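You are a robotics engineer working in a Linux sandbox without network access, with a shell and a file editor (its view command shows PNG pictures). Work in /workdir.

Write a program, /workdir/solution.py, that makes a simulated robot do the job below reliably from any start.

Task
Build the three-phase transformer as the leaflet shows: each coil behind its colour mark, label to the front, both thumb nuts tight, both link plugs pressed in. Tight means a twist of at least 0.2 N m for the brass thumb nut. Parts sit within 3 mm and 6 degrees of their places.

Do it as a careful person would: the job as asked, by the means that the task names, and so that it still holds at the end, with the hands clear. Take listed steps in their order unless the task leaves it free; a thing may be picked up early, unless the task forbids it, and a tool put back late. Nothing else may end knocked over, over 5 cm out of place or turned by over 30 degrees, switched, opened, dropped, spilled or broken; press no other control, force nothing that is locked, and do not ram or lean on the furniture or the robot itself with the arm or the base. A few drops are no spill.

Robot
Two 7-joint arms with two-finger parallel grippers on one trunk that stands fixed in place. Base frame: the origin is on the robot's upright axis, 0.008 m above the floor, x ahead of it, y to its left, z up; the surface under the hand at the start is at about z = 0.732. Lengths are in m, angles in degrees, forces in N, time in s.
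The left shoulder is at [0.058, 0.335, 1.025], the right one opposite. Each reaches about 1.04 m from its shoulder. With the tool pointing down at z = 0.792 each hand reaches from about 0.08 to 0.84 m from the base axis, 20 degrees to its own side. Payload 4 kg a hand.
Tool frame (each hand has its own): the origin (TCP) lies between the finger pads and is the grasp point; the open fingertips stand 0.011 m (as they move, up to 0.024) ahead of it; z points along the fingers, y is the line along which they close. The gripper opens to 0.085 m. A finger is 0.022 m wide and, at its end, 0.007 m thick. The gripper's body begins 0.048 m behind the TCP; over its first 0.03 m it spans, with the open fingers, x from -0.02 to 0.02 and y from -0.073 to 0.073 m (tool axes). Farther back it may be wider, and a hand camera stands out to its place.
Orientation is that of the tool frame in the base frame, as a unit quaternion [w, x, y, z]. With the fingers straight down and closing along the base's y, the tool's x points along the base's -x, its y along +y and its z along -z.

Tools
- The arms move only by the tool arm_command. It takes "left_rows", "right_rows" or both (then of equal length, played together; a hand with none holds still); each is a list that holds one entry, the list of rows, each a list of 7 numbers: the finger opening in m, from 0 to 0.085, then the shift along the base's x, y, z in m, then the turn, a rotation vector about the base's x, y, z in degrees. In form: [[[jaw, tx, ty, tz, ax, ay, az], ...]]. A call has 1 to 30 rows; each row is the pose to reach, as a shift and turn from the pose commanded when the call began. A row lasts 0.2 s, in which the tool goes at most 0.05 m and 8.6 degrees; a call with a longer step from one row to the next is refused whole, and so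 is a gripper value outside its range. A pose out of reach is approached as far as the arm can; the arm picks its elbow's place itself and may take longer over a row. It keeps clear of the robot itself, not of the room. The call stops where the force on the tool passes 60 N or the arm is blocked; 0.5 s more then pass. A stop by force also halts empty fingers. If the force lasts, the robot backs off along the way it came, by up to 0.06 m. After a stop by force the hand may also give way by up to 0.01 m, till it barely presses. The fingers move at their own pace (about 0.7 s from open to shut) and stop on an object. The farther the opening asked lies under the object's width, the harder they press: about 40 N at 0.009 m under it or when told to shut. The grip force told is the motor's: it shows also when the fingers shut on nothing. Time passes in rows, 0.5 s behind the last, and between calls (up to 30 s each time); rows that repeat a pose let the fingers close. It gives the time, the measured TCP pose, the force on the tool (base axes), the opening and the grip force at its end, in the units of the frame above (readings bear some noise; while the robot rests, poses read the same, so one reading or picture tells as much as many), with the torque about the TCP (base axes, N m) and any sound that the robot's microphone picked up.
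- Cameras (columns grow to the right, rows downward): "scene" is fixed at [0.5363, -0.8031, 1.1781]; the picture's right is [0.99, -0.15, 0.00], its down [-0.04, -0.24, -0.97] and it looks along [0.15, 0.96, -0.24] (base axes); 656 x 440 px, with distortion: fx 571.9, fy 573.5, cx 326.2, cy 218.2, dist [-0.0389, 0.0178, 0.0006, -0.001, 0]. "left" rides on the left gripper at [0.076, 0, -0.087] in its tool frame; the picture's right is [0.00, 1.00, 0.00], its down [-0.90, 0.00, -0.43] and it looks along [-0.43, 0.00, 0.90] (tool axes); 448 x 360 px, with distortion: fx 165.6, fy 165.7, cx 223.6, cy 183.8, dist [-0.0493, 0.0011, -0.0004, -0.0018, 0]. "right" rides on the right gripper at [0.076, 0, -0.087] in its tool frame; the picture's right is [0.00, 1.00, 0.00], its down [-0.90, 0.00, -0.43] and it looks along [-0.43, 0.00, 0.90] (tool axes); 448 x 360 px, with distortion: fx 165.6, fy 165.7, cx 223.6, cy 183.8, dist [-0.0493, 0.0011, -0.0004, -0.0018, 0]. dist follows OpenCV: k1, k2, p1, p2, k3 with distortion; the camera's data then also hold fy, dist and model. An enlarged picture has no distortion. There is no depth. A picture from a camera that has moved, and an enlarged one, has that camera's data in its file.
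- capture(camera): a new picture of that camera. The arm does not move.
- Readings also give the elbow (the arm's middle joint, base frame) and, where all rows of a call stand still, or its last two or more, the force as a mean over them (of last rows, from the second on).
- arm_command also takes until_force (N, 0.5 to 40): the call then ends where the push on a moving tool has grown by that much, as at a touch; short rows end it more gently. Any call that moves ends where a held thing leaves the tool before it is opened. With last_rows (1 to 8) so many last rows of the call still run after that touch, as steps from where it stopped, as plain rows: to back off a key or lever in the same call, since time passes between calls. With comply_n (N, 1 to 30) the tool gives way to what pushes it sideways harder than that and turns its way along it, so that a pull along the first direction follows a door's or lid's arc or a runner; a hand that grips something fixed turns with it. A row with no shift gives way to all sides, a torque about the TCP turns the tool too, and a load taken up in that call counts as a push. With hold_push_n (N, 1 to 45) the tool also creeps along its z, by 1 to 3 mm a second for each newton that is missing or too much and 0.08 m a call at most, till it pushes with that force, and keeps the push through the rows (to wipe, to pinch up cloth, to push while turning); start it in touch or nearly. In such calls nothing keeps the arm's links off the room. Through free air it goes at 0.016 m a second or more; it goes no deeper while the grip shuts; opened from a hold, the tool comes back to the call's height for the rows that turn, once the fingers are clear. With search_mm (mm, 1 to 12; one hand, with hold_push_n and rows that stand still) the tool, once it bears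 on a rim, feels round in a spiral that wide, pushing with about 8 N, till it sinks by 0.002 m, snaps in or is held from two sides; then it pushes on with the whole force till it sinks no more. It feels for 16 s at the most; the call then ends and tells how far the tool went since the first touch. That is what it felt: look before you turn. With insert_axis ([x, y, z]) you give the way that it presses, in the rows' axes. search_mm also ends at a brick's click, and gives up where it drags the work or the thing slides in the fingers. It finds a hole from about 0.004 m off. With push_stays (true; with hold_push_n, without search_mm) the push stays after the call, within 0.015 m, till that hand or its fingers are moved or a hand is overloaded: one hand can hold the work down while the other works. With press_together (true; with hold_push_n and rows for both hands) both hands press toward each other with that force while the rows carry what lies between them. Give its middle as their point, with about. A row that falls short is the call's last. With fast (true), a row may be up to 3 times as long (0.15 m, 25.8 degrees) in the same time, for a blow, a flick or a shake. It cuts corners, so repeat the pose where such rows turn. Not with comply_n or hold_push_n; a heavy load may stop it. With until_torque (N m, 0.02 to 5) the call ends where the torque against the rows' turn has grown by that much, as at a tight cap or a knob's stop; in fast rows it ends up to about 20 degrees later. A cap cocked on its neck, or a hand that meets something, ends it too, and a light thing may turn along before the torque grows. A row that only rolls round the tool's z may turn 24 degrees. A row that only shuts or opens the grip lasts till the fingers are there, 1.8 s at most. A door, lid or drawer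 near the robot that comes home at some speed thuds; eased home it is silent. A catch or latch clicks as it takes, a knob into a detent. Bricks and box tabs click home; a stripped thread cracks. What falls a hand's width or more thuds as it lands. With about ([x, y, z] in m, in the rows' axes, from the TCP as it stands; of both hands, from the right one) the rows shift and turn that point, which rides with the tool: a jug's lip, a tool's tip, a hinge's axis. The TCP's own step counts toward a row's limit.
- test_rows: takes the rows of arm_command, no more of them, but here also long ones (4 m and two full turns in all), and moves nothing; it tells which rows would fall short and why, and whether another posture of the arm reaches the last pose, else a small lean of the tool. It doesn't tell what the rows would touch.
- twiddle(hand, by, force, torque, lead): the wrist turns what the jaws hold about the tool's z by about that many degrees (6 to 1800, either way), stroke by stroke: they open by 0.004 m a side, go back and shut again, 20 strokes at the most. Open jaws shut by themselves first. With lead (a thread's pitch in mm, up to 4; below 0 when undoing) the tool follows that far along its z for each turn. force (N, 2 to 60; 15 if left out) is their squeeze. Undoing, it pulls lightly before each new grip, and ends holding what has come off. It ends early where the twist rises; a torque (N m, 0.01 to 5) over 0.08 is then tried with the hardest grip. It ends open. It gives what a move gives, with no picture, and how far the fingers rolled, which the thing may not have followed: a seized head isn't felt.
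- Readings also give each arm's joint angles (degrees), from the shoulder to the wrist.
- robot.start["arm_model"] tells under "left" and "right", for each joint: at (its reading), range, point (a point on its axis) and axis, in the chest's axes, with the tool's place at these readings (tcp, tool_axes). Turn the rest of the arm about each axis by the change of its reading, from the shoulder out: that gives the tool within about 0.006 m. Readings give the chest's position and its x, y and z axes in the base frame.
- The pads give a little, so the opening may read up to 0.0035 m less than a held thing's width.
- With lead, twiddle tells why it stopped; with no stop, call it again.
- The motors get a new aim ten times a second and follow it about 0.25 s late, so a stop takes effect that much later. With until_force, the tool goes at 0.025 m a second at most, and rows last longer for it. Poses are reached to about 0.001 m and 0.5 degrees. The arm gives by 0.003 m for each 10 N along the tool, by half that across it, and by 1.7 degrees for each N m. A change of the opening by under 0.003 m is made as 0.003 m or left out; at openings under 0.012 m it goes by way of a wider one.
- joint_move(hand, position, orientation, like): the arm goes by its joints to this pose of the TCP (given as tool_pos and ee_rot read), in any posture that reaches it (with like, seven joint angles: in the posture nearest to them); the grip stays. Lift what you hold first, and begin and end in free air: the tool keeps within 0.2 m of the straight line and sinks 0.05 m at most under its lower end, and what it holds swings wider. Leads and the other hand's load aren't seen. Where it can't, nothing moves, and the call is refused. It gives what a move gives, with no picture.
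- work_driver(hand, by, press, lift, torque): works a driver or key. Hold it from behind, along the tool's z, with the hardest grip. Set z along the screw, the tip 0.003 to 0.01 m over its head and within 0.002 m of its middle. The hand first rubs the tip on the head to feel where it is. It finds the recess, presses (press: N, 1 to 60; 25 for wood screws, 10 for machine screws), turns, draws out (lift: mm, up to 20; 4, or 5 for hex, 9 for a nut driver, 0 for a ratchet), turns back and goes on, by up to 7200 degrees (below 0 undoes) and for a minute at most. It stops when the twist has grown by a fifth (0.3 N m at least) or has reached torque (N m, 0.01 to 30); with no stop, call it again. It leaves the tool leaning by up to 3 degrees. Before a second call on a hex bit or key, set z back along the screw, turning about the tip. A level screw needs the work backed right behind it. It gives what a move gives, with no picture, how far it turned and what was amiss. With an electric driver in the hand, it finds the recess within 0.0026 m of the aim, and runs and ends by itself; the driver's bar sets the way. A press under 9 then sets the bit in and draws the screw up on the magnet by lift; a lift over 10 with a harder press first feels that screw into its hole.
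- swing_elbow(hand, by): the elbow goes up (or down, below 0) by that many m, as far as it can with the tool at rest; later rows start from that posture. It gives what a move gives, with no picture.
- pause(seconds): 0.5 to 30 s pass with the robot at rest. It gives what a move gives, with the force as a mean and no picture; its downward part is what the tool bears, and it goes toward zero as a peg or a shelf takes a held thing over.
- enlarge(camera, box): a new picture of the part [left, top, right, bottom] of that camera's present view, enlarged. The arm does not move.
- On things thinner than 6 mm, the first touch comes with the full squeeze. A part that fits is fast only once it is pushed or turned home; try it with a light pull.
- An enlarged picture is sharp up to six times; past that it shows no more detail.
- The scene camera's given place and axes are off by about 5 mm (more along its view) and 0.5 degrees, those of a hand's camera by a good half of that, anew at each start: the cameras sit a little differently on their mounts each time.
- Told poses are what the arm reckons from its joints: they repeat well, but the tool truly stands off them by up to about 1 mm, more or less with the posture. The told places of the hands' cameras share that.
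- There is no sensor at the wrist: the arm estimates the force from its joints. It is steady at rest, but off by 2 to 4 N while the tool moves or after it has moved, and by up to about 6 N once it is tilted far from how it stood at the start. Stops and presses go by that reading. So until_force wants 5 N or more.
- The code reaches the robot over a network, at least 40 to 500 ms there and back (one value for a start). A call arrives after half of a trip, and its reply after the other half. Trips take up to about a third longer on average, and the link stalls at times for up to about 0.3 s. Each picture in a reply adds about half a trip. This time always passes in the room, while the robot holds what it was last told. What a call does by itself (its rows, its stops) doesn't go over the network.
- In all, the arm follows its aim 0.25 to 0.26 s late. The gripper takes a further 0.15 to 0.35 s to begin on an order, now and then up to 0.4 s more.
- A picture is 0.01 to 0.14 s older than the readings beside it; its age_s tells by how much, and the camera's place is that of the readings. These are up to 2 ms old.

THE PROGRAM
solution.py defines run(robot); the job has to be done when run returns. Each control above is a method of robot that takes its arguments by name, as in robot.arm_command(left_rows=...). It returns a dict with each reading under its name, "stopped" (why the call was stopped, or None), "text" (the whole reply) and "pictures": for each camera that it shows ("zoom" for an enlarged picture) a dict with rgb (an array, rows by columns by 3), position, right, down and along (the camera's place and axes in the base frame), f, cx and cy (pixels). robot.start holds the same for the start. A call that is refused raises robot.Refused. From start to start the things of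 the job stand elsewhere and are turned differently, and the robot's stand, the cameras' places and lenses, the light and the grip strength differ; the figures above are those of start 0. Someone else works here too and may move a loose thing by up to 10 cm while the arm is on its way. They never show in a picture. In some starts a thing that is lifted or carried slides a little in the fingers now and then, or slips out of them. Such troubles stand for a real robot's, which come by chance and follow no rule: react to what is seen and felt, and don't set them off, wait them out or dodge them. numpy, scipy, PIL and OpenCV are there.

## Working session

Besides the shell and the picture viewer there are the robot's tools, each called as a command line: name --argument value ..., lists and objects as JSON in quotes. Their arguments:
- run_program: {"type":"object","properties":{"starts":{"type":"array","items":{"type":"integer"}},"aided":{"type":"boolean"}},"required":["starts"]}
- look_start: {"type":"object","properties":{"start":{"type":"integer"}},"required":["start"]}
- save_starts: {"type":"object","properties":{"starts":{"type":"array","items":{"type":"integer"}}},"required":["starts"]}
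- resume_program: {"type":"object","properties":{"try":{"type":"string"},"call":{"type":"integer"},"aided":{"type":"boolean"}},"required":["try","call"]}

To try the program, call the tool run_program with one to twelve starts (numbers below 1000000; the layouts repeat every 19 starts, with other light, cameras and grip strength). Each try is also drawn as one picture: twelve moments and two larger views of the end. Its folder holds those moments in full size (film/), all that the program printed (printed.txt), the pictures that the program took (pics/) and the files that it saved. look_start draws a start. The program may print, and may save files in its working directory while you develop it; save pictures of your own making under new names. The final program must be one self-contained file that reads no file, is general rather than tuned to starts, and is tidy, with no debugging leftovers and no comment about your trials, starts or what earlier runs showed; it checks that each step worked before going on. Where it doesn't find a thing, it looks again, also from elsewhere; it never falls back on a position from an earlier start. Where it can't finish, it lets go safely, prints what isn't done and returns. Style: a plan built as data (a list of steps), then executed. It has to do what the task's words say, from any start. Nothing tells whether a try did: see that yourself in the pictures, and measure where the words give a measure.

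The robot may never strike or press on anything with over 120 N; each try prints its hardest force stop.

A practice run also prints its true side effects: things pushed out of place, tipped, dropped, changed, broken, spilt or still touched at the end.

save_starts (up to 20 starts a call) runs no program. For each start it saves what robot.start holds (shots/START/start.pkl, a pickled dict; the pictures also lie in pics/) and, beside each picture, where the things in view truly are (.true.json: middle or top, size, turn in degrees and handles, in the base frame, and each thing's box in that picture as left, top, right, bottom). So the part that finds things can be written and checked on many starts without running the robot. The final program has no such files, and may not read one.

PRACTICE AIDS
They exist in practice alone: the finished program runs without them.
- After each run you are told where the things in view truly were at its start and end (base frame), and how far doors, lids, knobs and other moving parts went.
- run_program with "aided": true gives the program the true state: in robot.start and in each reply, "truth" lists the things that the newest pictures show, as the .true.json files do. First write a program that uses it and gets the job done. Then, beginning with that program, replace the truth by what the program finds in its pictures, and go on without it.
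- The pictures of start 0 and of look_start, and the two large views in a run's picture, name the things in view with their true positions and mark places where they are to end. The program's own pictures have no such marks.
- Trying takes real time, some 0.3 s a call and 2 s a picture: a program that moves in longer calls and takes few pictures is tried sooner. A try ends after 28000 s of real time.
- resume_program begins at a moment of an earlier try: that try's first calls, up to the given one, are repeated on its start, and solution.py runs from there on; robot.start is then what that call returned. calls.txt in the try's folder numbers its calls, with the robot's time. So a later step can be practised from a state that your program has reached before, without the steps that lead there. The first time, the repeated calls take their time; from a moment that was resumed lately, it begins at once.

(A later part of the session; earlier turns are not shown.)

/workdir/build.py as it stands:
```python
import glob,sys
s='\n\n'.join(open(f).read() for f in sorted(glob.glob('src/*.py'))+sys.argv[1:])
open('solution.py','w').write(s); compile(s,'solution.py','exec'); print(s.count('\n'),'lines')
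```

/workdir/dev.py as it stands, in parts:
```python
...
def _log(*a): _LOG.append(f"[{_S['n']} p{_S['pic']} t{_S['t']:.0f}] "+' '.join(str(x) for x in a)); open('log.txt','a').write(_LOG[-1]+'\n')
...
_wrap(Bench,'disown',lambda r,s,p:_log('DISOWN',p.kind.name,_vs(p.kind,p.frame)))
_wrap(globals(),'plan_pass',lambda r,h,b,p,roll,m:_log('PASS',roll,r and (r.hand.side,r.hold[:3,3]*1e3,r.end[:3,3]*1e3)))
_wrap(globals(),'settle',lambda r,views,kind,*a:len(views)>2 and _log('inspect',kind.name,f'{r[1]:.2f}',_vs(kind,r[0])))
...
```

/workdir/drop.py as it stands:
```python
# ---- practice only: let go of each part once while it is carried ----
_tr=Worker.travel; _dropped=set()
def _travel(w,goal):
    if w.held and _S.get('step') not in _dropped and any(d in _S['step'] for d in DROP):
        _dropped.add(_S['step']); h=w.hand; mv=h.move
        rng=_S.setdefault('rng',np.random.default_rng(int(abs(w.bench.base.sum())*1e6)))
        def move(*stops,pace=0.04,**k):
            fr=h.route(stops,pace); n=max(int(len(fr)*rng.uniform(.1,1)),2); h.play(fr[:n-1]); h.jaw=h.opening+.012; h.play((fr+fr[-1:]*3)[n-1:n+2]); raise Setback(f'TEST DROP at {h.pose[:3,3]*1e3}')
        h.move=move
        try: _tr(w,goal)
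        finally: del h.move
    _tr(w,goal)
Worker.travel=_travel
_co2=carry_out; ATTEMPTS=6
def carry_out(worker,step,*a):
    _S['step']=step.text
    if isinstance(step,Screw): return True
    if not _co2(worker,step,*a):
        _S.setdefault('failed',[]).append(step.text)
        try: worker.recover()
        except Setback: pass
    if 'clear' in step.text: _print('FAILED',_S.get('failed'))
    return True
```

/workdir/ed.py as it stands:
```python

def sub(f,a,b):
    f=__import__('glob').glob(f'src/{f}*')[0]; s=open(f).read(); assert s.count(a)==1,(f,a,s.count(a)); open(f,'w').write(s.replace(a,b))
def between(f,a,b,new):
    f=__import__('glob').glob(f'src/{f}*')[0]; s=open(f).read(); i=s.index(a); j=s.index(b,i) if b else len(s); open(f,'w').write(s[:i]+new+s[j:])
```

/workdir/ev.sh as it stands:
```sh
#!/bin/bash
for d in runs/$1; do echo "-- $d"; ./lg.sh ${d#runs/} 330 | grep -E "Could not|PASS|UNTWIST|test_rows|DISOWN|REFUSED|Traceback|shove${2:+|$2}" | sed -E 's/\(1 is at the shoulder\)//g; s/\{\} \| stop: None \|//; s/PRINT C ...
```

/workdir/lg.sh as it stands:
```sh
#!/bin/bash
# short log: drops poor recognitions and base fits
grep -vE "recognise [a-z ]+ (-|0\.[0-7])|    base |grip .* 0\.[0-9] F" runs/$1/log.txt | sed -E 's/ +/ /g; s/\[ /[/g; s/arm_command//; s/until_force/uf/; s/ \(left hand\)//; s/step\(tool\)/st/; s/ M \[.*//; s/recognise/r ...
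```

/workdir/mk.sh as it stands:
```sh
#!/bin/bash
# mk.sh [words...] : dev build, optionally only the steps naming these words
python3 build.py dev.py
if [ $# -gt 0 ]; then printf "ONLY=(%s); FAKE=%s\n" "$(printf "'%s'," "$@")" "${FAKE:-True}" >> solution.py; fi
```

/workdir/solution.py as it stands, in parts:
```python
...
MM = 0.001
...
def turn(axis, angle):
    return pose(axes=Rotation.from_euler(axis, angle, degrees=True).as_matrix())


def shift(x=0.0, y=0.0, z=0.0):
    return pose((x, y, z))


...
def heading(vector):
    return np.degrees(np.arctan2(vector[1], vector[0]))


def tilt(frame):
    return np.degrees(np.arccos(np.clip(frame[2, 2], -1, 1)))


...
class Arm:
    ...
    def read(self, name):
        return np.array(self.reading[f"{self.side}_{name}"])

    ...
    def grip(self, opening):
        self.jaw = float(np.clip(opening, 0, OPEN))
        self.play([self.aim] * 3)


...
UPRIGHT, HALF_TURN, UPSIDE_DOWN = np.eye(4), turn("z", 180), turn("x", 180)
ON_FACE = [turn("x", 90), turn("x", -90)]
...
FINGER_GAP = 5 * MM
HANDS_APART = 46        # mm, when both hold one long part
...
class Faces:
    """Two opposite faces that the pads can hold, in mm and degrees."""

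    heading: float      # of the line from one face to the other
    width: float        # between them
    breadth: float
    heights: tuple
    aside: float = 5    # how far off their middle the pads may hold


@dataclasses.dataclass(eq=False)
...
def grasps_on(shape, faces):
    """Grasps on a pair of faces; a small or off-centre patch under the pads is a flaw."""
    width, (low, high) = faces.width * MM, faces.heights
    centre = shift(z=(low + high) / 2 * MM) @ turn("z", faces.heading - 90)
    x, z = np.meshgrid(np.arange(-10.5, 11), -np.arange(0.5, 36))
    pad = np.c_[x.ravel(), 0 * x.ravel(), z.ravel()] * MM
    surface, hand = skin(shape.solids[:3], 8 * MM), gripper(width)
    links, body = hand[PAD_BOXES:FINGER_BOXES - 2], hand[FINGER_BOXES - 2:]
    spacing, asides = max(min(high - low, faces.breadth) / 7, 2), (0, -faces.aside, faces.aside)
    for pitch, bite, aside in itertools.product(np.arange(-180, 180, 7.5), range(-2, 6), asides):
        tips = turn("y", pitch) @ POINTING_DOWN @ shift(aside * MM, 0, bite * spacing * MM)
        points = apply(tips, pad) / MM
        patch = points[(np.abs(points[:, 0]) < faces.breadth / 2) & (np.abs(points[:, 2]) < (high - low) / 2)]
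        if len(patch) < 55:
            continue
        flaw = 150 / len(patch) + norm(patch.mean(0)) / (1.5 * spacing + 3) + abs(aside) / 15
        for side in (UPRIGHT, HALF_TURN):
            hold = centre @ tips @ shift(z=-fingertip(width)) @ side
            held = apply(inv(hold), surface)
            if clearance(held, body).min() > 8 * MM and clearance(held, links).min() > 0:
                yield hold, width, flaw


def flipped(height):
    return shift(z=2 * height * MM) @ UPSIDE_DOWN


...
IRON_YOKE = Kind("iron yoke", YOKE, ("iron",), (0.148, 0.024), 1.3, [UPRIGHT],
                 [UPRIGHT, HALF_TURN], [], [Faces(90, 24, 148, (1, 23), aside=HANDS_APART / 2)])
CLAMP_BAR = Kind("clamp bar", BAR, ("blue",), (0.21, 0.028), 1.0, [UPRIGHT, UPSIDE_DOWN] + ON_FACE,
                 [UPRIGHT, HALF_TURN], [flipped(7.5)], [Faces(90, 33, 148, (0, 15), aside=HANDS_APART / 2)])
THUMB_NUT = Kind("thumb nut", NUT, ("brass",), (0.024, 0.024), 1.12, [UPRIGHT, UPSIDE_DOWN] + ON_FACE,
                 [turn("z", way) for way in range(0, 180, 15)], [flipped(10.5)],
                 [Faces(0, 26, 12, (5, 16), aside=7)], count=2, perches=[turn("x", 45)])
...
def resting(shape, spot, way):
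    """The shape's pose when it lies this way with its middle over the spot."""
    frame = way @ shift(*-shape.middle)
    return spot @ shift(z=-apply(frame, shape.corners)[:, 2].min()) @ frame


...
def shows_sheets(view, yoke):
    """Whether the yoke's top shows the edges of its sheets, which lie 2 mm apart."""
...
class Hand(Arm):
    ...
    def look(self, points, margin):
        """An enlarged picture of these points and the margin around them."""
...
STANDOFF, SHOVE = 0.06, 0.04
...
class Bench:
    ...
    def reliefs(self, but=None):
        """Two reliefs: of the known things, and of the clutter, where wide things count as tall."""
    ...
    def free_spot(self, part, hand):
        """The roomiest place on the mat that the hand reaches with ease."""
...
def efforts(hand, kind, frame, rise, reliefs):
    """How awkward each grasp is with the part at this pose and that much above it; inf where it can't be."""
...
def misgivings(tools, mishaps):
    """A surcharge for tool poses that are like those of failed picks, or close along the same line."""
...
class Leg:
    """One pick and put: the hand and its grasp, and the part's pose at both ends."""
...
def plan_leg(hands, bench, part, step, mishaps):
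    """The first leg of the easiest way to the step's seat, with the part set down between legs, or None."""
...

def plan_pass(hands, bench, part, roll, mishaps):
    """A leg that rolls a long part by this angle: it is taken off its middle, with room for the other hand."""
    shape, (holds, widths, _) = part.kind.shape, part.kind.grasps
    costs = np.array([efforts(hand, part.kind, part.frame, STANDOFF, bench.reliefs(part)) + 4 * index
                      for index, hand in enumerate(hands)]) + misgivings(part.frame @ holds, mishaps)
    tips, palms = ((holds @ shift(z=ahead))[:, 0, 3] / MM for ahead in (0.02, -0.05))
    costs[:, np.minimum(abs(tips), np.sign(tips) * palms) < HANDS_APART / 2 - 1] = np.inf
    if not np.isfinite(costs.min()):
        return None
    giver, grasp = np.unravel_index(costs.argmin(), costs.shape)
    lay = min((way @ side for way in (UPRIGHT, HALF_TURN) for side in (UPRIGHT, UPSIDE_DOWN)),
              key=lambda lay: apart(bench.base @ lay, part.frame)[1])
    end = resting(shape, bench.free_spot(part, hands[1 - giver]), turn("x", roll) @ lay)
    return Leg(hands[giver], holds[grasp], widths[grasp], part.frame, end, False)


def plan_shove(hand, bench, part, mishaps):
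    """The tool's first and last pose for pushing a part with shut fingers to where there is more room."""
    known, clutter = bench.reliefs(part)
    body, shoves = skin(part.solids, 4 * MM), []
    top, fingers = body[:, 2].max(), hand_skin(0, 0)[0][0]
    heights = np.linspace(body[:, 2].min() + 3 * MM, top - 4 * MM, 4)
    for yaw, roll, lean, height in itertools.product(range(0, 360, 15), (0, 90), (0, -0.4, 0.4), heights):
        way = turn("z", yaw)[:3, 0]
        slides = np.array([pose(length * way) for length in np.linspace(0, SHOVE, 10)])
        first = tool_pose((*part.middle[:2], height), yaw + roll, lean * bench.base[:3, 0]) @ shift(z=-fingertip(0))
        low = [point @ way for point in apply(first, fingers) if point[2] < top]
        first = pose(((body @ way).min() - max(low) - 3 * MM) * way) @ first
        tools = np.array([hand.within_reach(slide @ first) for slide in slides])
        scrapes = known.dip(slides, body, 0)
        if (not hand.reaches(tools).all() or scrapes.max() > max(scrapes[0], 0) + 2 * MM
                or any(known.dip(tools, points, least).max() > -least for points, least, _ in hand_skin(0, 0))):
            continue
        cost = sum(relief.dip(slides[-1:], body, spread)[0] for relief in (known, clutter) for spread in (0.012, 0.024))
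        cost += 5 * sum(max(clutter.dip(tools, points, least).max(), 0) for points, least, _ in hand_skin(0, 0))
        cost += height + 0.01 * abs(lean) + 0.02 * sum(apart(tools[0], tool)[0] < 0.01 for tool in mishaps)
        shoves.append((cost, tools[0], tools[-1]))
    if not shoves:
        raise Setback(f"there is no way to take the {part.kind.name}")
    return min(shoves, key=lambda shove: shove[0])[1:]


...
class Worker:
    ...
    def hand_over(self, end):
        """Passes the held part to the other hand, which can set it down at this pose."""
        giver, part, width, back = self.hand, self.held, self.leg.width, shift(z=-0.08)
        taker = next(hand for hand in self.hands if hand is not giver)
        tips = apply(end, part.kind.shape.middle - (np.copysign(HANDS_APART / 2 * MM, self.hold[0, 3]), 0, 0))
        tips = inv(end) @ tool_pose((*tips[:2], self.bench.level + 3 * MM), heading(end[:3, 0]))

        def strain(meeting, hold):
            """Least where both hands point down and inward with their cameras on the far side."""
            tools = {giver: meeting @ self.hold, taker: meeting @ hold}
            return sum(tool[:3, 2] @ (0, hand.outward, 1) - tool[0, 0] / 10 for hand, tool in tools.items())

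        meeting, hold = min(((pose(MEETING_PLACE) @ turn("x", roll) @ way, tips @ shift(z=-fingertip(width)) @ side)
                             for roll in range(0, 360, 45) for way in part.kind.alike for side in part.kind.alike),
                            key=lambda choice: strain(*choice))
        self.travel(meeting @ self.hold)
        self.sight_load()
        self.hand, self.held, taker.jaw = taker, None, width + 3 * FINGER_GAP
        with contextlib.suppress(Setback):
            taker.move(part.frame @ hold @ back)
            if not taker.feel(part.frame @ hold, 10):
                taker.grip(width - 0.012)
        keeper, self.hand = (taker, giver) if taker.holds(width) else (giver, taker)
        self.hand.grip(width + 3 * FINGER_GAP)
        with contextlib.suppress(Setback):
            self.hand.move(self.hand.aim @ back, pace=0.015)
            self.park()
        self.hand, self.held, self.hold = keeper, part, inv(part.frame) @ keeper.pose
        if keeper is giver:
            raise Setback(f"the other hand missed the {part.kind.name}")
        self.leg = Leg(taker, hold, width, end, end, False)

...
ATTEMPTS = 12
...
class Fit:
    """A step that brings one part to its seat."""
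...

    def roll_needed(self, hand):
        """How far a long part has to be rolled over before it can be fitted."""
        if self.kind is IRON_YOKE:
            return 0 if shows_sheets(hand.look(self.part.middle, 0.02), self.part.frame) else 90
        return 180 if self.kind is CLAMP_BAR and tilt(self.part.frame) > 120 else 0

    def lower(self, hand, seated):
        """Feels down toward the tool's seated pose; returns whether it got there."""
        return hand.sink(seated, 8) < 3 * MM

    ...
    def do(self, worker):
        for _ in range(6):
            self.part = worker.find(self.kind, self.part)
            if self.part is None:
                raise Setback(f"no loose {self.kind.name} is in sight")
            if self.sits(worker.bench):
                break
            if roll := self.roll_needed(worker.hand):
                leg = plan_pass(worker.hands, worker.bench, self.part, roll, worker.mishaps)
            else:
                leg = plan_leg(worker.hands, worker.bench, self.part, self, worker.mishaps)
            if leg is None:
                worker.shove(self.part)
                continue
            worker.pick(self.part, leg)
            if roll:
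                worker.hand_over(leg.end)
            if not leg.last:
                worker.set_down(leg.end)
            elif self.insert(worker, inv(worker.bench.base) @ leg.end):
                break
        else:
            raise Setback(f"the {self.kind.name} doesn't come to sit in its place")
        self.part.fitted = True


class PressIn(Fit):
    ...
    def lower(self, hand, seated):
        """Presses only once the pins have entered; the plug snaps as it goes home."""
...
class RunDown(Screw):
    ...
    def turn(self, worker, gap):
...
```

```bash
cd /workdir && python3 - <<'E'
from ed import *
sub('45','''    aside: float = 5    # how far off their middle the pads may hold
''','''    aside: float = 5    # how far off their middle the pads may hold
    slope: float = 0    # of the line from one face to the other
''')
sub('45','''@ turn("z", faces.heading - 90)
''','''@ turn("z", faces.heading - 90) @ turn("x", faces.slope)
''')
sub('45','''                 [UPRIGHT, HALF_TURN], [flipped(7.5)], [Faces(90, 33, 148, (0, 15), aside=HANDS_APART / 2)])''',
'''                 [UPRIGHT, HALF_TURN], [flipped(7.5)],
                 [Faces(90, 33, 148, (0, 15), aside=HANDS_APART / 2),
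                  Faces(90, 15, 148, (-9, 24), aside=HANDS_APART / 2, slope=90)])''')
between('60','def plan_pass(','def plan_shove(','''def plan_pass(hands, bench, part, way, mishaps):
    """A leg that lays a long part down this way: it is taken off its middle, with room for the other hand."""
    holds, widths, _ = part.kind.grasps
    costs = np.array([efforts(hand, part.kind, part.frame, STANDOFF, bench.reliefs(part)) + 4 * index
                      for index, hand in enumerate(hands)]) + misgivings(part.frame @ holds, mishaps)
    tips, palms = ((holds @ shift(z=ahead))[:, 0, 3] / MM for ahead in (0.02, -0.05))
    costs[:, np.minimum(abs(tips), np.sign(tips) * palms) < HANDS_APART / 2 - 1] = np.inf
    if not np.isfinite(costs.min()):
        return None
    giver, grasp = np.unravel_index(costs.argmin(), costs.shape)
    round_about = HALF_TURN if part.frame[:3, 0] @ bench.base[:3, 0] < 0 else UPRIGHT
    end = resting(part.kind.shape, bench.free_spot(part, hands[1 - giver]), round_about @ way)
    return Leg(hands[giver], holds[grasp], widths[grasp], part.frame, end, False)


''')
sub('70','''        giver, part, width, back = self.hand, self.held, self.leg.width, shift(z=-0.08)
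''','''        giver, part, back = self.hand, self.held, shift(z=-0.08)
''')
sub('70','''heading(end[:3, 0]))

        def strain''','''heading(end[:3, 0]))
        width = np.ptp(part.kind.shape.corners @ tips[:3, 1])

        def strain''')
sub('70','''        self.hand.grip(width + 3 * FINGER_GAP)
''','''        self.hand.grip(max(width, self.leg.width) + 3 * FINGER_GAP)
''')
between('80','    def roll_needed(','    def lower(','''    def right_way(self, hand):
        """How a long part that lies on a wrong side has to be laid down first, else None."""
        if self.kind is IRON_YOKE and not shows_sheets(hand.look(self.part.middle, 0.02), self.part.frame):
            return ON_FACE[0]
        return UPRIGHT if self.kind is CLAMP_BAR and tilt(self.part.frame) > 60 else None

''')
sub('80','''            if roll := self.roll_needed(worker.hand):
                leg = plan_pass(worker.hands, worker.bench, self.part, roll, worker.mishaps)
            else:
                leg = plan_leg(worker.hands, worker.bench, self.part, self, worker.mishaps)
''','''            way = self.right_way(worker.hand)
            if way is None:
                leg = plan_leg(worker.hands, worker.bench, self.part, self, worker.mishaps)
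            else:
                leg = plan_pass(worker.hands, worker.bench, self.part, way, worker.mishaps)
''')
sub('80','''            if roll:
''','''            if way is not None:
''')
E
cat > roll.py <<'E'
_rn=Fit.right_way; _seen=set()
def _roll(s,h):
    r=_rn(s,h)
    if s.text in _seen: return r
    _seen.add(s.text); return ON_FACE[int(s.part.frame[0,3]*1e4)%2]
Fit.right_way=_roll; ATTEMPTS=4

E
./mk.sh yoke; cat roll.py >> solution.py
```

```text
2071 lines
```

run_program --starts '[0,3,201,308]' --aided true

```text
start 0: the program ran to its end; ended at 414 s after 253 calls; force stops 0; side effects: none; picture: runs/035_start0/film.png
truly, at the start (base frame, m): yellow coil middle [0.697, 0.554, 0.758], turned -66.0 degrees; green coil middle [0.857, 0.495, 0.758], turned -74.0 degrees; red coil middle [0.524, 0.407, 0.758], turned -92.0 degrees; iron yoke middle [0.635, 0.615, 0.744], turned 14.0 degrees; clamp bar middle [0.696, 0.732, 0.74], turned -168.0 degrees; brass thumb nut middle [0.834, 0.241, 0.74], turned -91.0 degrees; link plug middle [0.714, 0.174, 0.747], turned 113.0 degrees; brass thumb nut middle [0.796, 0.143, 0.74], turned -116.0 degrees; link plug middle [0.744, 0.187, 0.759], turned -78.0 degrees; green terminal block middle [0.709, 0.064, 0.747], turned -72.0 degrees; green practice plug middle [0.189, 0.733, 0.739], turned 12.0 degrees; orange plug-in relay middle [0.723, 0.0, 0.753], turned -84.0 degrees
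truly, at the end (base frame, m): yellow coil middle [0.697, 0.554, 0.758], turned -66.0 degrees; green coil middle [0.857, 0.495, 0.758], turned -74.0 degrees; red coil middle [0.524, 0.407, 0.758], turned -92.0 degrees; iron yoke middle [0.726, 0.372, 0.839], turned 102.0 degrees; clamp bar middle [0.725, 0.372, 0.848], turned 102.0 degrees; brass thumb nut middle [0.834, 0.241, 0.74], turned -91.0 degrees; link plug middle [0.714, 0.174, 0.747], turned 113.0 degrees; brass thumb nut middle [0.796, 0.143, 0.74], turned -116.0 degrees; link plug middle [0.744, 0.187, 0.759], turned -78.0 degrees; green practice plug middle [0.189, 0.733, 0.739], turned 12.0 degrees
[253 p67 t414] PRINT The transformer is built. | setbacks 1 real 299

start 3: the program ran to its end; ended at 456 s after 260 calls; force stops 0; side effects: none; picture: runs/035_start3/film.png
truly, at the start (base frame, m): yellow coil middle [0.68, 0.32, 0.766], turned -101.0 degrees; green coil middle [0.639, 0.484, 0.766], turned 3.0 degrees; red coil middle [0.549, 0.434, 0.766], turned -65.0 degrees; iron yoke middle [0.512, 0.597, 0.752], turned -158.0 degrees; clamp bar middle [0.752, 0.317, 0.748], turned -90.0 degrees; brass thumb nut middle [0.685, 0.175, 0.748], turned -46.0 degrees; link plug middle [0.505, 0.029, 0.767], turned -89.0 degrees; brass thumb nut middle [0.7, 0.037, 0.748], turned -115.0 degrees; link plug middle [0.555, 0.03, 0.767], turned -89.0 degrees; green terminal block middle [0.497, -0.084, 0.755], turned -83.0 degrees; orange plug-in relay middle [0.498, -0.15, 0.761], turned -95.0 degrees; orange terminal block middle [0.569, -0.083, 0.755], turned -96.0 degrees; blue plug-in relay middle [0.499, -0.214, 0.761], turned -81.0 degrees; blue plug-in relay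 middle [0.57, -0.149, 0.761], turned -84.0 degrees; transformer base middle [0.552, 0.215, 0.808], turned -89.0 degrees; fuse cartridge middle [0.642, -0.084, 0.765], turned -89.0 degrees
truly, at the end (base frame, m): yellow coil middle [0.68, 0.32, 0.766], turned -101.0 degrees; green coil middle [0.639, 0.484, 0.766], turned 3.0 degrees; red coil middle [0.549, 0.434, 0.766], turned -65.0 degrees; iron yoke middle [0.572, 0.215, 0.847], turned -89.0 degrees; clamp bar middle [0.572, 0.215, 0.856], turned -89.0 degrees; brass thumb nut middle [0.685, 0.175, 0.748], turned -46.0 degrees; link plug middle [0.505, 0.029, 0.767], turned -89.0 degrees; brass thumb nut middle [0.7, 0.037, 0.748], turned -115.0 degrees; link plug middle [0.555, 0.03, 0.767], turned -89.0 degrees; green practice plug middle [0.116, 0.673, 0.747], turned 1.0 degrees; blue plug-in relay middle [0.499, -0.214, 0.761], turned -81.0 degrees
[260 p65 t456] PRINT The transformer is built. | setbacks 0 real 327

start 201: the program ran to its end; ended at 427 s after 257 calls; force stops 0; side effects: none; picture: runs/035_start201/film.png
truly, at the start (base frame, m): yellow coil middle [0.56, 0.621, 0.761], turned -79.0 degrees; green coil middle [0.675, 0.613, 0.761], turned 135.0 degrees; red coil middle [0.374, 0.526, 0.761], turned -81.0 degrees; iron yoke middle [0.481, 0.761, 0.747], turned 158.0 degrees; clamp bar middle [0.723, 0.367, 0.742], turned -93.0 degrees; brass thumb nut middle [0.667, 0.257, 0.743], turned -171.0 degrees; link plug middle [0.587, 0.218, 0.749], turned -78.0 degrees; brass thumb nut middle [0.767, 0.223, 0.743], turned -48.0 degrees; link plug middle [0.611, 0.217, 0.761], turned -78.0 degrees; transformer base middle [0.573, 0.398, 0.802], turned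 -78.0 degrees; burnt coil middle [0.785, -0.667, 0.752], turned -70.0 degrees
truly, at the end (base frame, m): yellow coil middle [0.56, 0.621, 0.761], turned -79.0 degrees; green coil middle [0.675, 0.613, 0.761], turned 135.0 degrees; red coil middle [0.374, 0.526, 0.761], turned -81.0 degrees; iron yoke middle [0.593, 0.401, 0.841], turned 102.0 degrees; clamp bar middle [0.593, 0.402, 0.85], turned -78.0 degrees; brass thumb nut middle [0.667, 0.257, 0.743], turned -171.0 degrees; link plug middle [0.587, 0.218, 0.749], turned -78.0 degrees; brass thumb nut middle [0.767, 0.223, 0.743], turned -48.0 degrees; link plug middle [0.611, 0.217, 0.761], turned -78.0 degrees; transformer base middle [0.573, 0.398, 0.802], turned -78.0 degrees
[257 p68 t427] PRINT The transformer is built. | setbacks 0 real 315

start 308: the program ran to its end; ended at 420 s after 230 calls; force stops 0; side effects: rb relay1 tipped; rb terminal0 was pushed out of place; rb relay2 was pushed out of place; rb relay1 was pushed out of place; picture: runs/035_start308/film.png
truly, at the start (base frame, m): yellow coil middle [0.568, 0.449, 0.758], turned -78.0 degrees; green coil middle [0.648, 0.486, 0.758], turned -143.0 degrees; red coil middle [0.41, 0.31, 0.758], turned -75.0 degrees; iron yoke middle [0.511, 0.577, 0.744], turned -137.0 degrees; clamp bar middle [0.722, 0.287, 0.739], turned -90.0 degrees; brass thumb nut middle [0.753, 0.115, 0.74], turned -179.0 degrees; link plug middle [0.532, 0.07, 0.758], turned -84.0 degrees; brass thumb nut middle [0.641, 0.04, 0.74], turned -77.0 degrees; link plug middle [0.582, 0.075, 0.758], turned -84.0 degrees; transformer base middle [0.562, 0.259, 0.799], turned -84.0 degrees; blue plug-in relay middle [0.549, -0.173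, 0.752], turned -76.0 degrees; orange plug-in relay middle [0.62, -0.165, 0.752], turned -94.0 degrees
truly, at the end (base frame, m): yellow coil middle [0.568, 0.449, 0.758], turned -78.0 degrees; green coil middle [0.648, 0.486, 0.758], turned -143.0 degrees; red coil middle [0.41, 0.31, 0.758], turned -75.0 degrees; iron yoke middle [0.582, 0.261, 0.838], turned -84.0 degrees; clamp bar middle [0.582, 0.261, 0.847], turned -84.0 degrees; brass thumb nut middle [0.753, 0.115, 0.74], turned -179.0 degrees; link plug middle [0.532, 0.07, 0.758], turned -84.0 degrees; brass thumb nut middle [0.641, 0.04, 0.74], turned -77.0 degrees; link plug middle [0.582, 0.075, 0.758], turned -84.0 degrees; transformer base middle [0.562, 0.259, 0.799], turned -84.0 degrees
[230 p61 t420] PRINT The transformer is built. | setbacks 1 real 291
```

```bash
cd /workdir && ./ev.sh '035_*' 'grip (3|21|12).0' 150; ./lg.sh 035_start308 200 | awk '/lay the yoke/{f=1} f' | grep -v "uf': 15" | head -50
```

```text
-- runs/035_start0
[45 p15] PASS [[1. 0. 0. 0.]
[51 p16] grip 12.0 -> 24.0 40.0 F [-1.7 0. -0.1]
[82 p23] PASS [[1. 0. 0. 0.]
[88 p24] grip 12.0 -> 24.0 39.7 F [-0.7 -0.7 1.3]
[149 p41] PASS [[1. 0. 0. 0.]
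[155 p42] DISOWN clamp bar err [-0.1 0.4 0.1] dyaw 180 tilt 0/0
[155 p42]  clamp bar: the fingers missed the clamp bar
[187 p52] PASS [[1. 0. 0. 0.]
[193 p53] grip 3.0 -> 14.3 39.8 F [-0.7 -0.2 -0.4]
[227 p59] UNTWIST left [-20.9 16.4 -13.6 87.9 4. 76.4 -3.2]
[233 p60] grip 21.0 -> 32.7 40.1 F [-1.9 0.7 0.1]
-- runs/035_start201
[45 p15] PASS [[1. -0. 0. 0.]
[51 p16] grip 12.0 -> 24.1 51.1 F [0.6 -0.8 3.4]
[83 p23] PASS [[1. 0. 0. 0.]
[89 p24] grip 12.0 -> 24.1 50.7 F [-0.9 -1.4 2.6]
[152 p44] PASS [[1. 0. 0. 0.]
[158 p45] grip 21.0 -> 33.3 51.3 F [0.4 -2. 1.8]
[194 p53] PASS [[1. 0. 0. 0.]
[200 p54] grip 3.0 -> 14.3 50.3 F [-0.1 -2.1 0.2]
-- runs/035_start3
[45 p15] PASS [[1. 0. 0. 0.]
[51 p16] grip 12.0 -> 24.1 50.6 F [-0.2 0.4 -0.7]
[82 p23] PASS [[1. 0. 0. 0.]
[86 p23] UNTWIST left [-16.1 16.5 -7.4 87.3 2.3 76. -1.6]
[92 p24] grip 12.0 -> 24.1 51.0 F [-0.1 1.1 0. ]
[152 p41] PASS [[1. 0. 0. 0.]
[158 p42] grip 21.0 -> 32.7 50.5 F [-0.8 0.2 -0.1]
[195 p50] PASS [[1. 0. 0. 0.]
[199 p50] UNTWIST left [-17.4 16.4 -8.9 87.3 2.6 76.2 -1.6]
[205 p51] grip 3.0 -> 14.5 50.7 F [-0.5 0.9 -1.2]
-- runs/035_start308
[45 p15] PASS [[1. -0. 0. 0.]
[51 p16] grip 12.0 -> 23.9 43.4 F [-1. 1.2 0.9]
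[55 p16]  yoke: MEE (row 5: the held thing left the tool
[95 p28] grip 12.0 -> 23.9 43.8 F [1.7 -0.2 0.9]
[117 p37] PASS [[1. -0. 0. 0.]
[123 p38] grip 21.0 -> 32.8 44.1 F [-1.2 0.9 2.6]
[160 p46] PASS [[1. 0. 0. 0.]
[164 p46] UNTWIST left [-34.1 19.6 -32.8 86.3 10.6 77.5 -9.3]
[170 p47] grip 3.0 -> 14.4 43.4 F [0.6 0.7 -0.3]
[204 p53] UNTWIST left [-16.4 16.5 -7.3 87.2 1.8 76.4 -1.5]
[210 p54] grip 21.0 -> 32.8 43.9 F [-0.9 0.6 0.1]
[38 p12 t47] ===== lay the yoke on the limbs
[44 p14 t58] rec iron yoke 1.66 col 0.67 err [-0.8 -0.2 0.1] dyaw -180 tilt 0/0
[45 p15 t58] sheets True [55.4 76.1 78.8 78.3 75.4 74.3 70.9 95.8]
[45 p15 t58] PASS [[1. -0. 0. 0.]
 [0. 0. 1. 0.]
 [-0. -1. 0. 0.]
 [0. 0. 0. 1.]] ('left', array([-23. , 0. , 26.8]), array([375.2, 12.9, 744.1]))
[48 p16 t64] fol iron yoke 1.96 col 0.99 st [0.2 0.4 0. 0.1 -0.2 0.1] err [-0.3 -0.3 0.1] dyaw -180 tilt 0/0
[51 p16 t72] grip 12.0 -> 23.9 43.4 F [-1. 1.2 0.9]
[55 p16 t82]  {} | stop: row 5: the held thing left the tool | {'heard': 'thud'} [442.5 64.6 998.5] F [0.7, 0.6, -1.4]
[55 p16 t82] PRINT Could not lay the yoke on the limbs: a move ended early (stopped in row 5: the held thing left the tool; the commanded pose is now the measured one)
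[63 p18 t93] rec iron yoke 0.82 col 0.25 err [33.9 270.4 15.5] dyaw -53 tilt 0/180
[63 p18 t93] nothing at [465.5 56.1 752.1]
[81 p24 t118] survey
[88 p26 t129] rec iron yoke 1.88 col 0.96 err [-0.5 -0.2 -0.4] dyaw 0 tilt 0/180
[89 p27 t129] sheets True [72.3 68.6 64.5 61.5 58.2 55.8 56.4 54.6]
[89 p27 t129] leg left last tips [0. -0. 2.6] w 0.024 | pick lean 0 roll -78 tipped 0 | put lean 0 roll -76 0.9s
[92 p28 t137] fol iron yoke 1.98 col 1.00 st [-0.8 -0.1 1.4 -0.5 -0.8 0.3] err [-0. 0.4 -1.8] dyaw -0 tilt 1/180
[95 p28 t144] grip 12.0 -> 23.9 43.8 F [1.7 -0.2 0.9]
[101 p30 t154] fol iron yoke 1.59 col 0.63 st [0.4 0.2 -0.5 -0.1 0.1 -0. ] err [-0.4 0.5 -0.9] dyaw 0 tilt 0/179
[105 p33 t158] fol iron yoke 1.50 col 0.63 st [0. -0.1 -0.1 -0.1 0. 0. ] err [-0.9 0.9 -1.1] dyaw 0 tilt 0/179
[108 p34 t162]  {'uf': 8} | stop: row 3: TOUCH | [581.4 262.3 851.2] F [-0.2, 1.1, -4.4]
[108 p34 t162] sink 8 gap -0.8 [-0.2 1.1 -4.4]
[111 p35 t166] fol iron yoke 1.96 col 0.99 st [0.6 -0.7 -1.1 -0.7 1.2 -0.5] err [-1. -0.4 0.1] dyaw -0 tilt 1/180
[111 p35 t166] sits True [0.1 0.9 0. -1. -0.6 0.2]
[111 p35 t166] ===== put the clamp bar over the yoke
[117 p37 t175] rec clamp bar 1.99 col 0.99 err [-0.3 -0.2 0.5] dyaw 180 tilt 0/0
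[117 p37 t175] rec clamp bar 1.71 col 0.96 err [-0.3 -7.6 -0.1] dyaw 180 tilt 180/0
[117 p37 t175] PASS [[1. -0. 0. 0.]
 [0. 0. 1. 0.]
 [-0. -1. 0. 0.]
 [0. 0. 0. 1.]] ('left', array([-23. , 0. , 26.7]), array([370.8, 12.4, 748.6]))
[120 p38 t187] fol clamp bar 1.97 col 0.99 st [0. -0. 0.5 0. -0.3 0. ] err [-0.2 -0.3 0. ] dyaw 180 tilt 0/0
[123 p38 t195] grip 21.0 -> 32.8 44.1 F [-1.2 0.9 2.6]
[129 p40 t205] fol clamp bar 1.32 col 0.40 st [0. 0.4 -0. -0.3 0.3 -0.2] err [-0.7 -0. -1. ] dyaw -180 tilt 45/45
[132 p40 t219]  {'uf': 10} | stop: None | [483.7 -1.1 1002.5] F [0.6, -2.8, -2.1]
[133 p40 t221] grip 3.0 -> 14.4 43.7 F [-0.2 -1.4 -0.8]
[142 p42 t236] fol clamp bar 1.14 col 0.44 st [1.3 0.1 0.3 -0.1 -0.7 -0.2] err [-0.6 1.7 -1.1] dyaw -179 tilt 90/91
[144 p42 t242]  {'uf': 6} | stop: row 13 (right hand): TOUCH | [360.8 33.7 758.8] F [-1.4, -1.9, -0.9]
[154 p44 t259] rec clamp bar 1.89 col 0.98 err [0.2 -0.1 0.5] dyaw 1 tilt 90/90
[160 p46 t270] fol clamp bar 1.87 col 0.98 st [0. -0. 0.7 -0. -0. -0. ] err [0.1 0.1 -0.1] dyaw 1 tilt 90/90
[160 p46 t270] inspect clamp bar 1.87 err [0.1 0.1 -0.1] dyaw 1 tilt 90/90
[160 p46 t270] PASS [[1. 0. 0. 0.]
 [0. 1. 0. 0.]
 [0. 0. 1. 0.]
 [0. 0. 0. 1.]] ('left', array([23. , 10.4, 7.5]), array([363.3, 11.6, 732.1]))
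[163 p46 t284] joint_move {'hand': 'left', 'position': [0.545355798975982, 0.41968760705679586, 1.0749], 'orientation': [np.float64(-0.033353058785002554), np.float64(0.9203638919632243), np.float64(0
[164 p46 t286] UNTWIST left [-34.1 19.6 -32.8 86.3 10.6 77.5 -9.3]
[167 p47 t292] fol clamp bar 1.82 col 0.99 st [-0.9 -0.3 0. 0. 0. -0.1] err [0.3 1. -0.1] dyaw 1 tilt 90/90
[170 p47 t300] grip 3.0 -> 14.4 43.4 F [0.6 0.7 -0.3]
```

View /workdir/runs/035_start308/film.png

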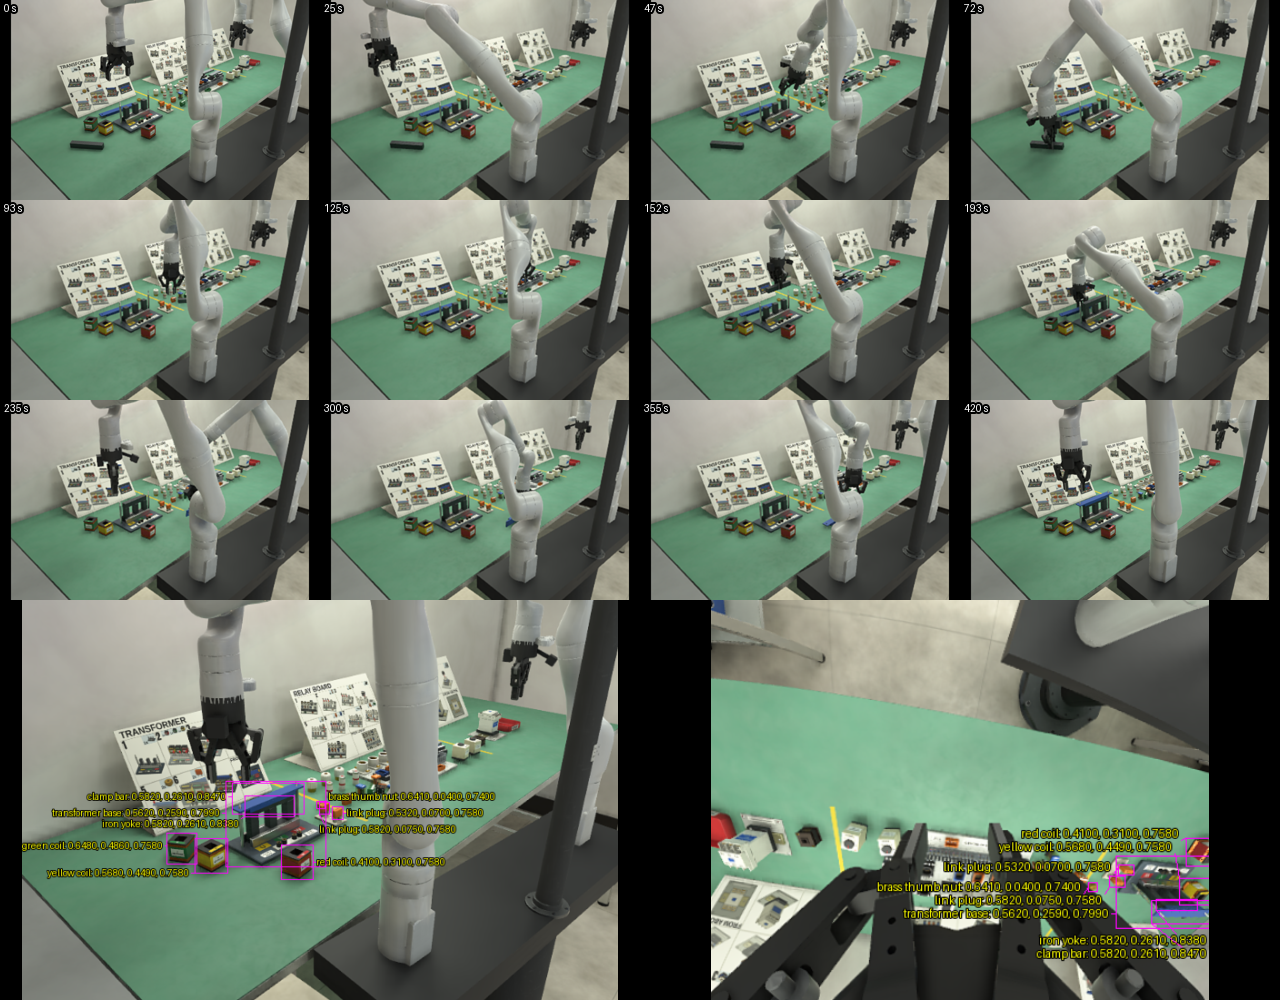

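```bash
cd /workdir && python3 - <<'E'
from ed import *
sub('60','''        shoves.append((cost, tools[0], tools[-1]))
''','''        cost += 0.1 * abs(norm((part.middle + SHOVE * way - hand.shoulder)[:2]) - 0.5)
        shoves.append((cost, tools[0], tools[-1]))
''')
s=open('dev.py').read().replace("_log('PASS',roll,r and","_log('PASS',round(tilt(roll)),r and"); open('dev.py','w').write(s)
E
cp -r src src_v3; ./mk.sh; cat drop.py >> solution.py; echo "DROP=('coil','yoke','nut','plug')" >> solution.py
```

```text
2072 lines
```

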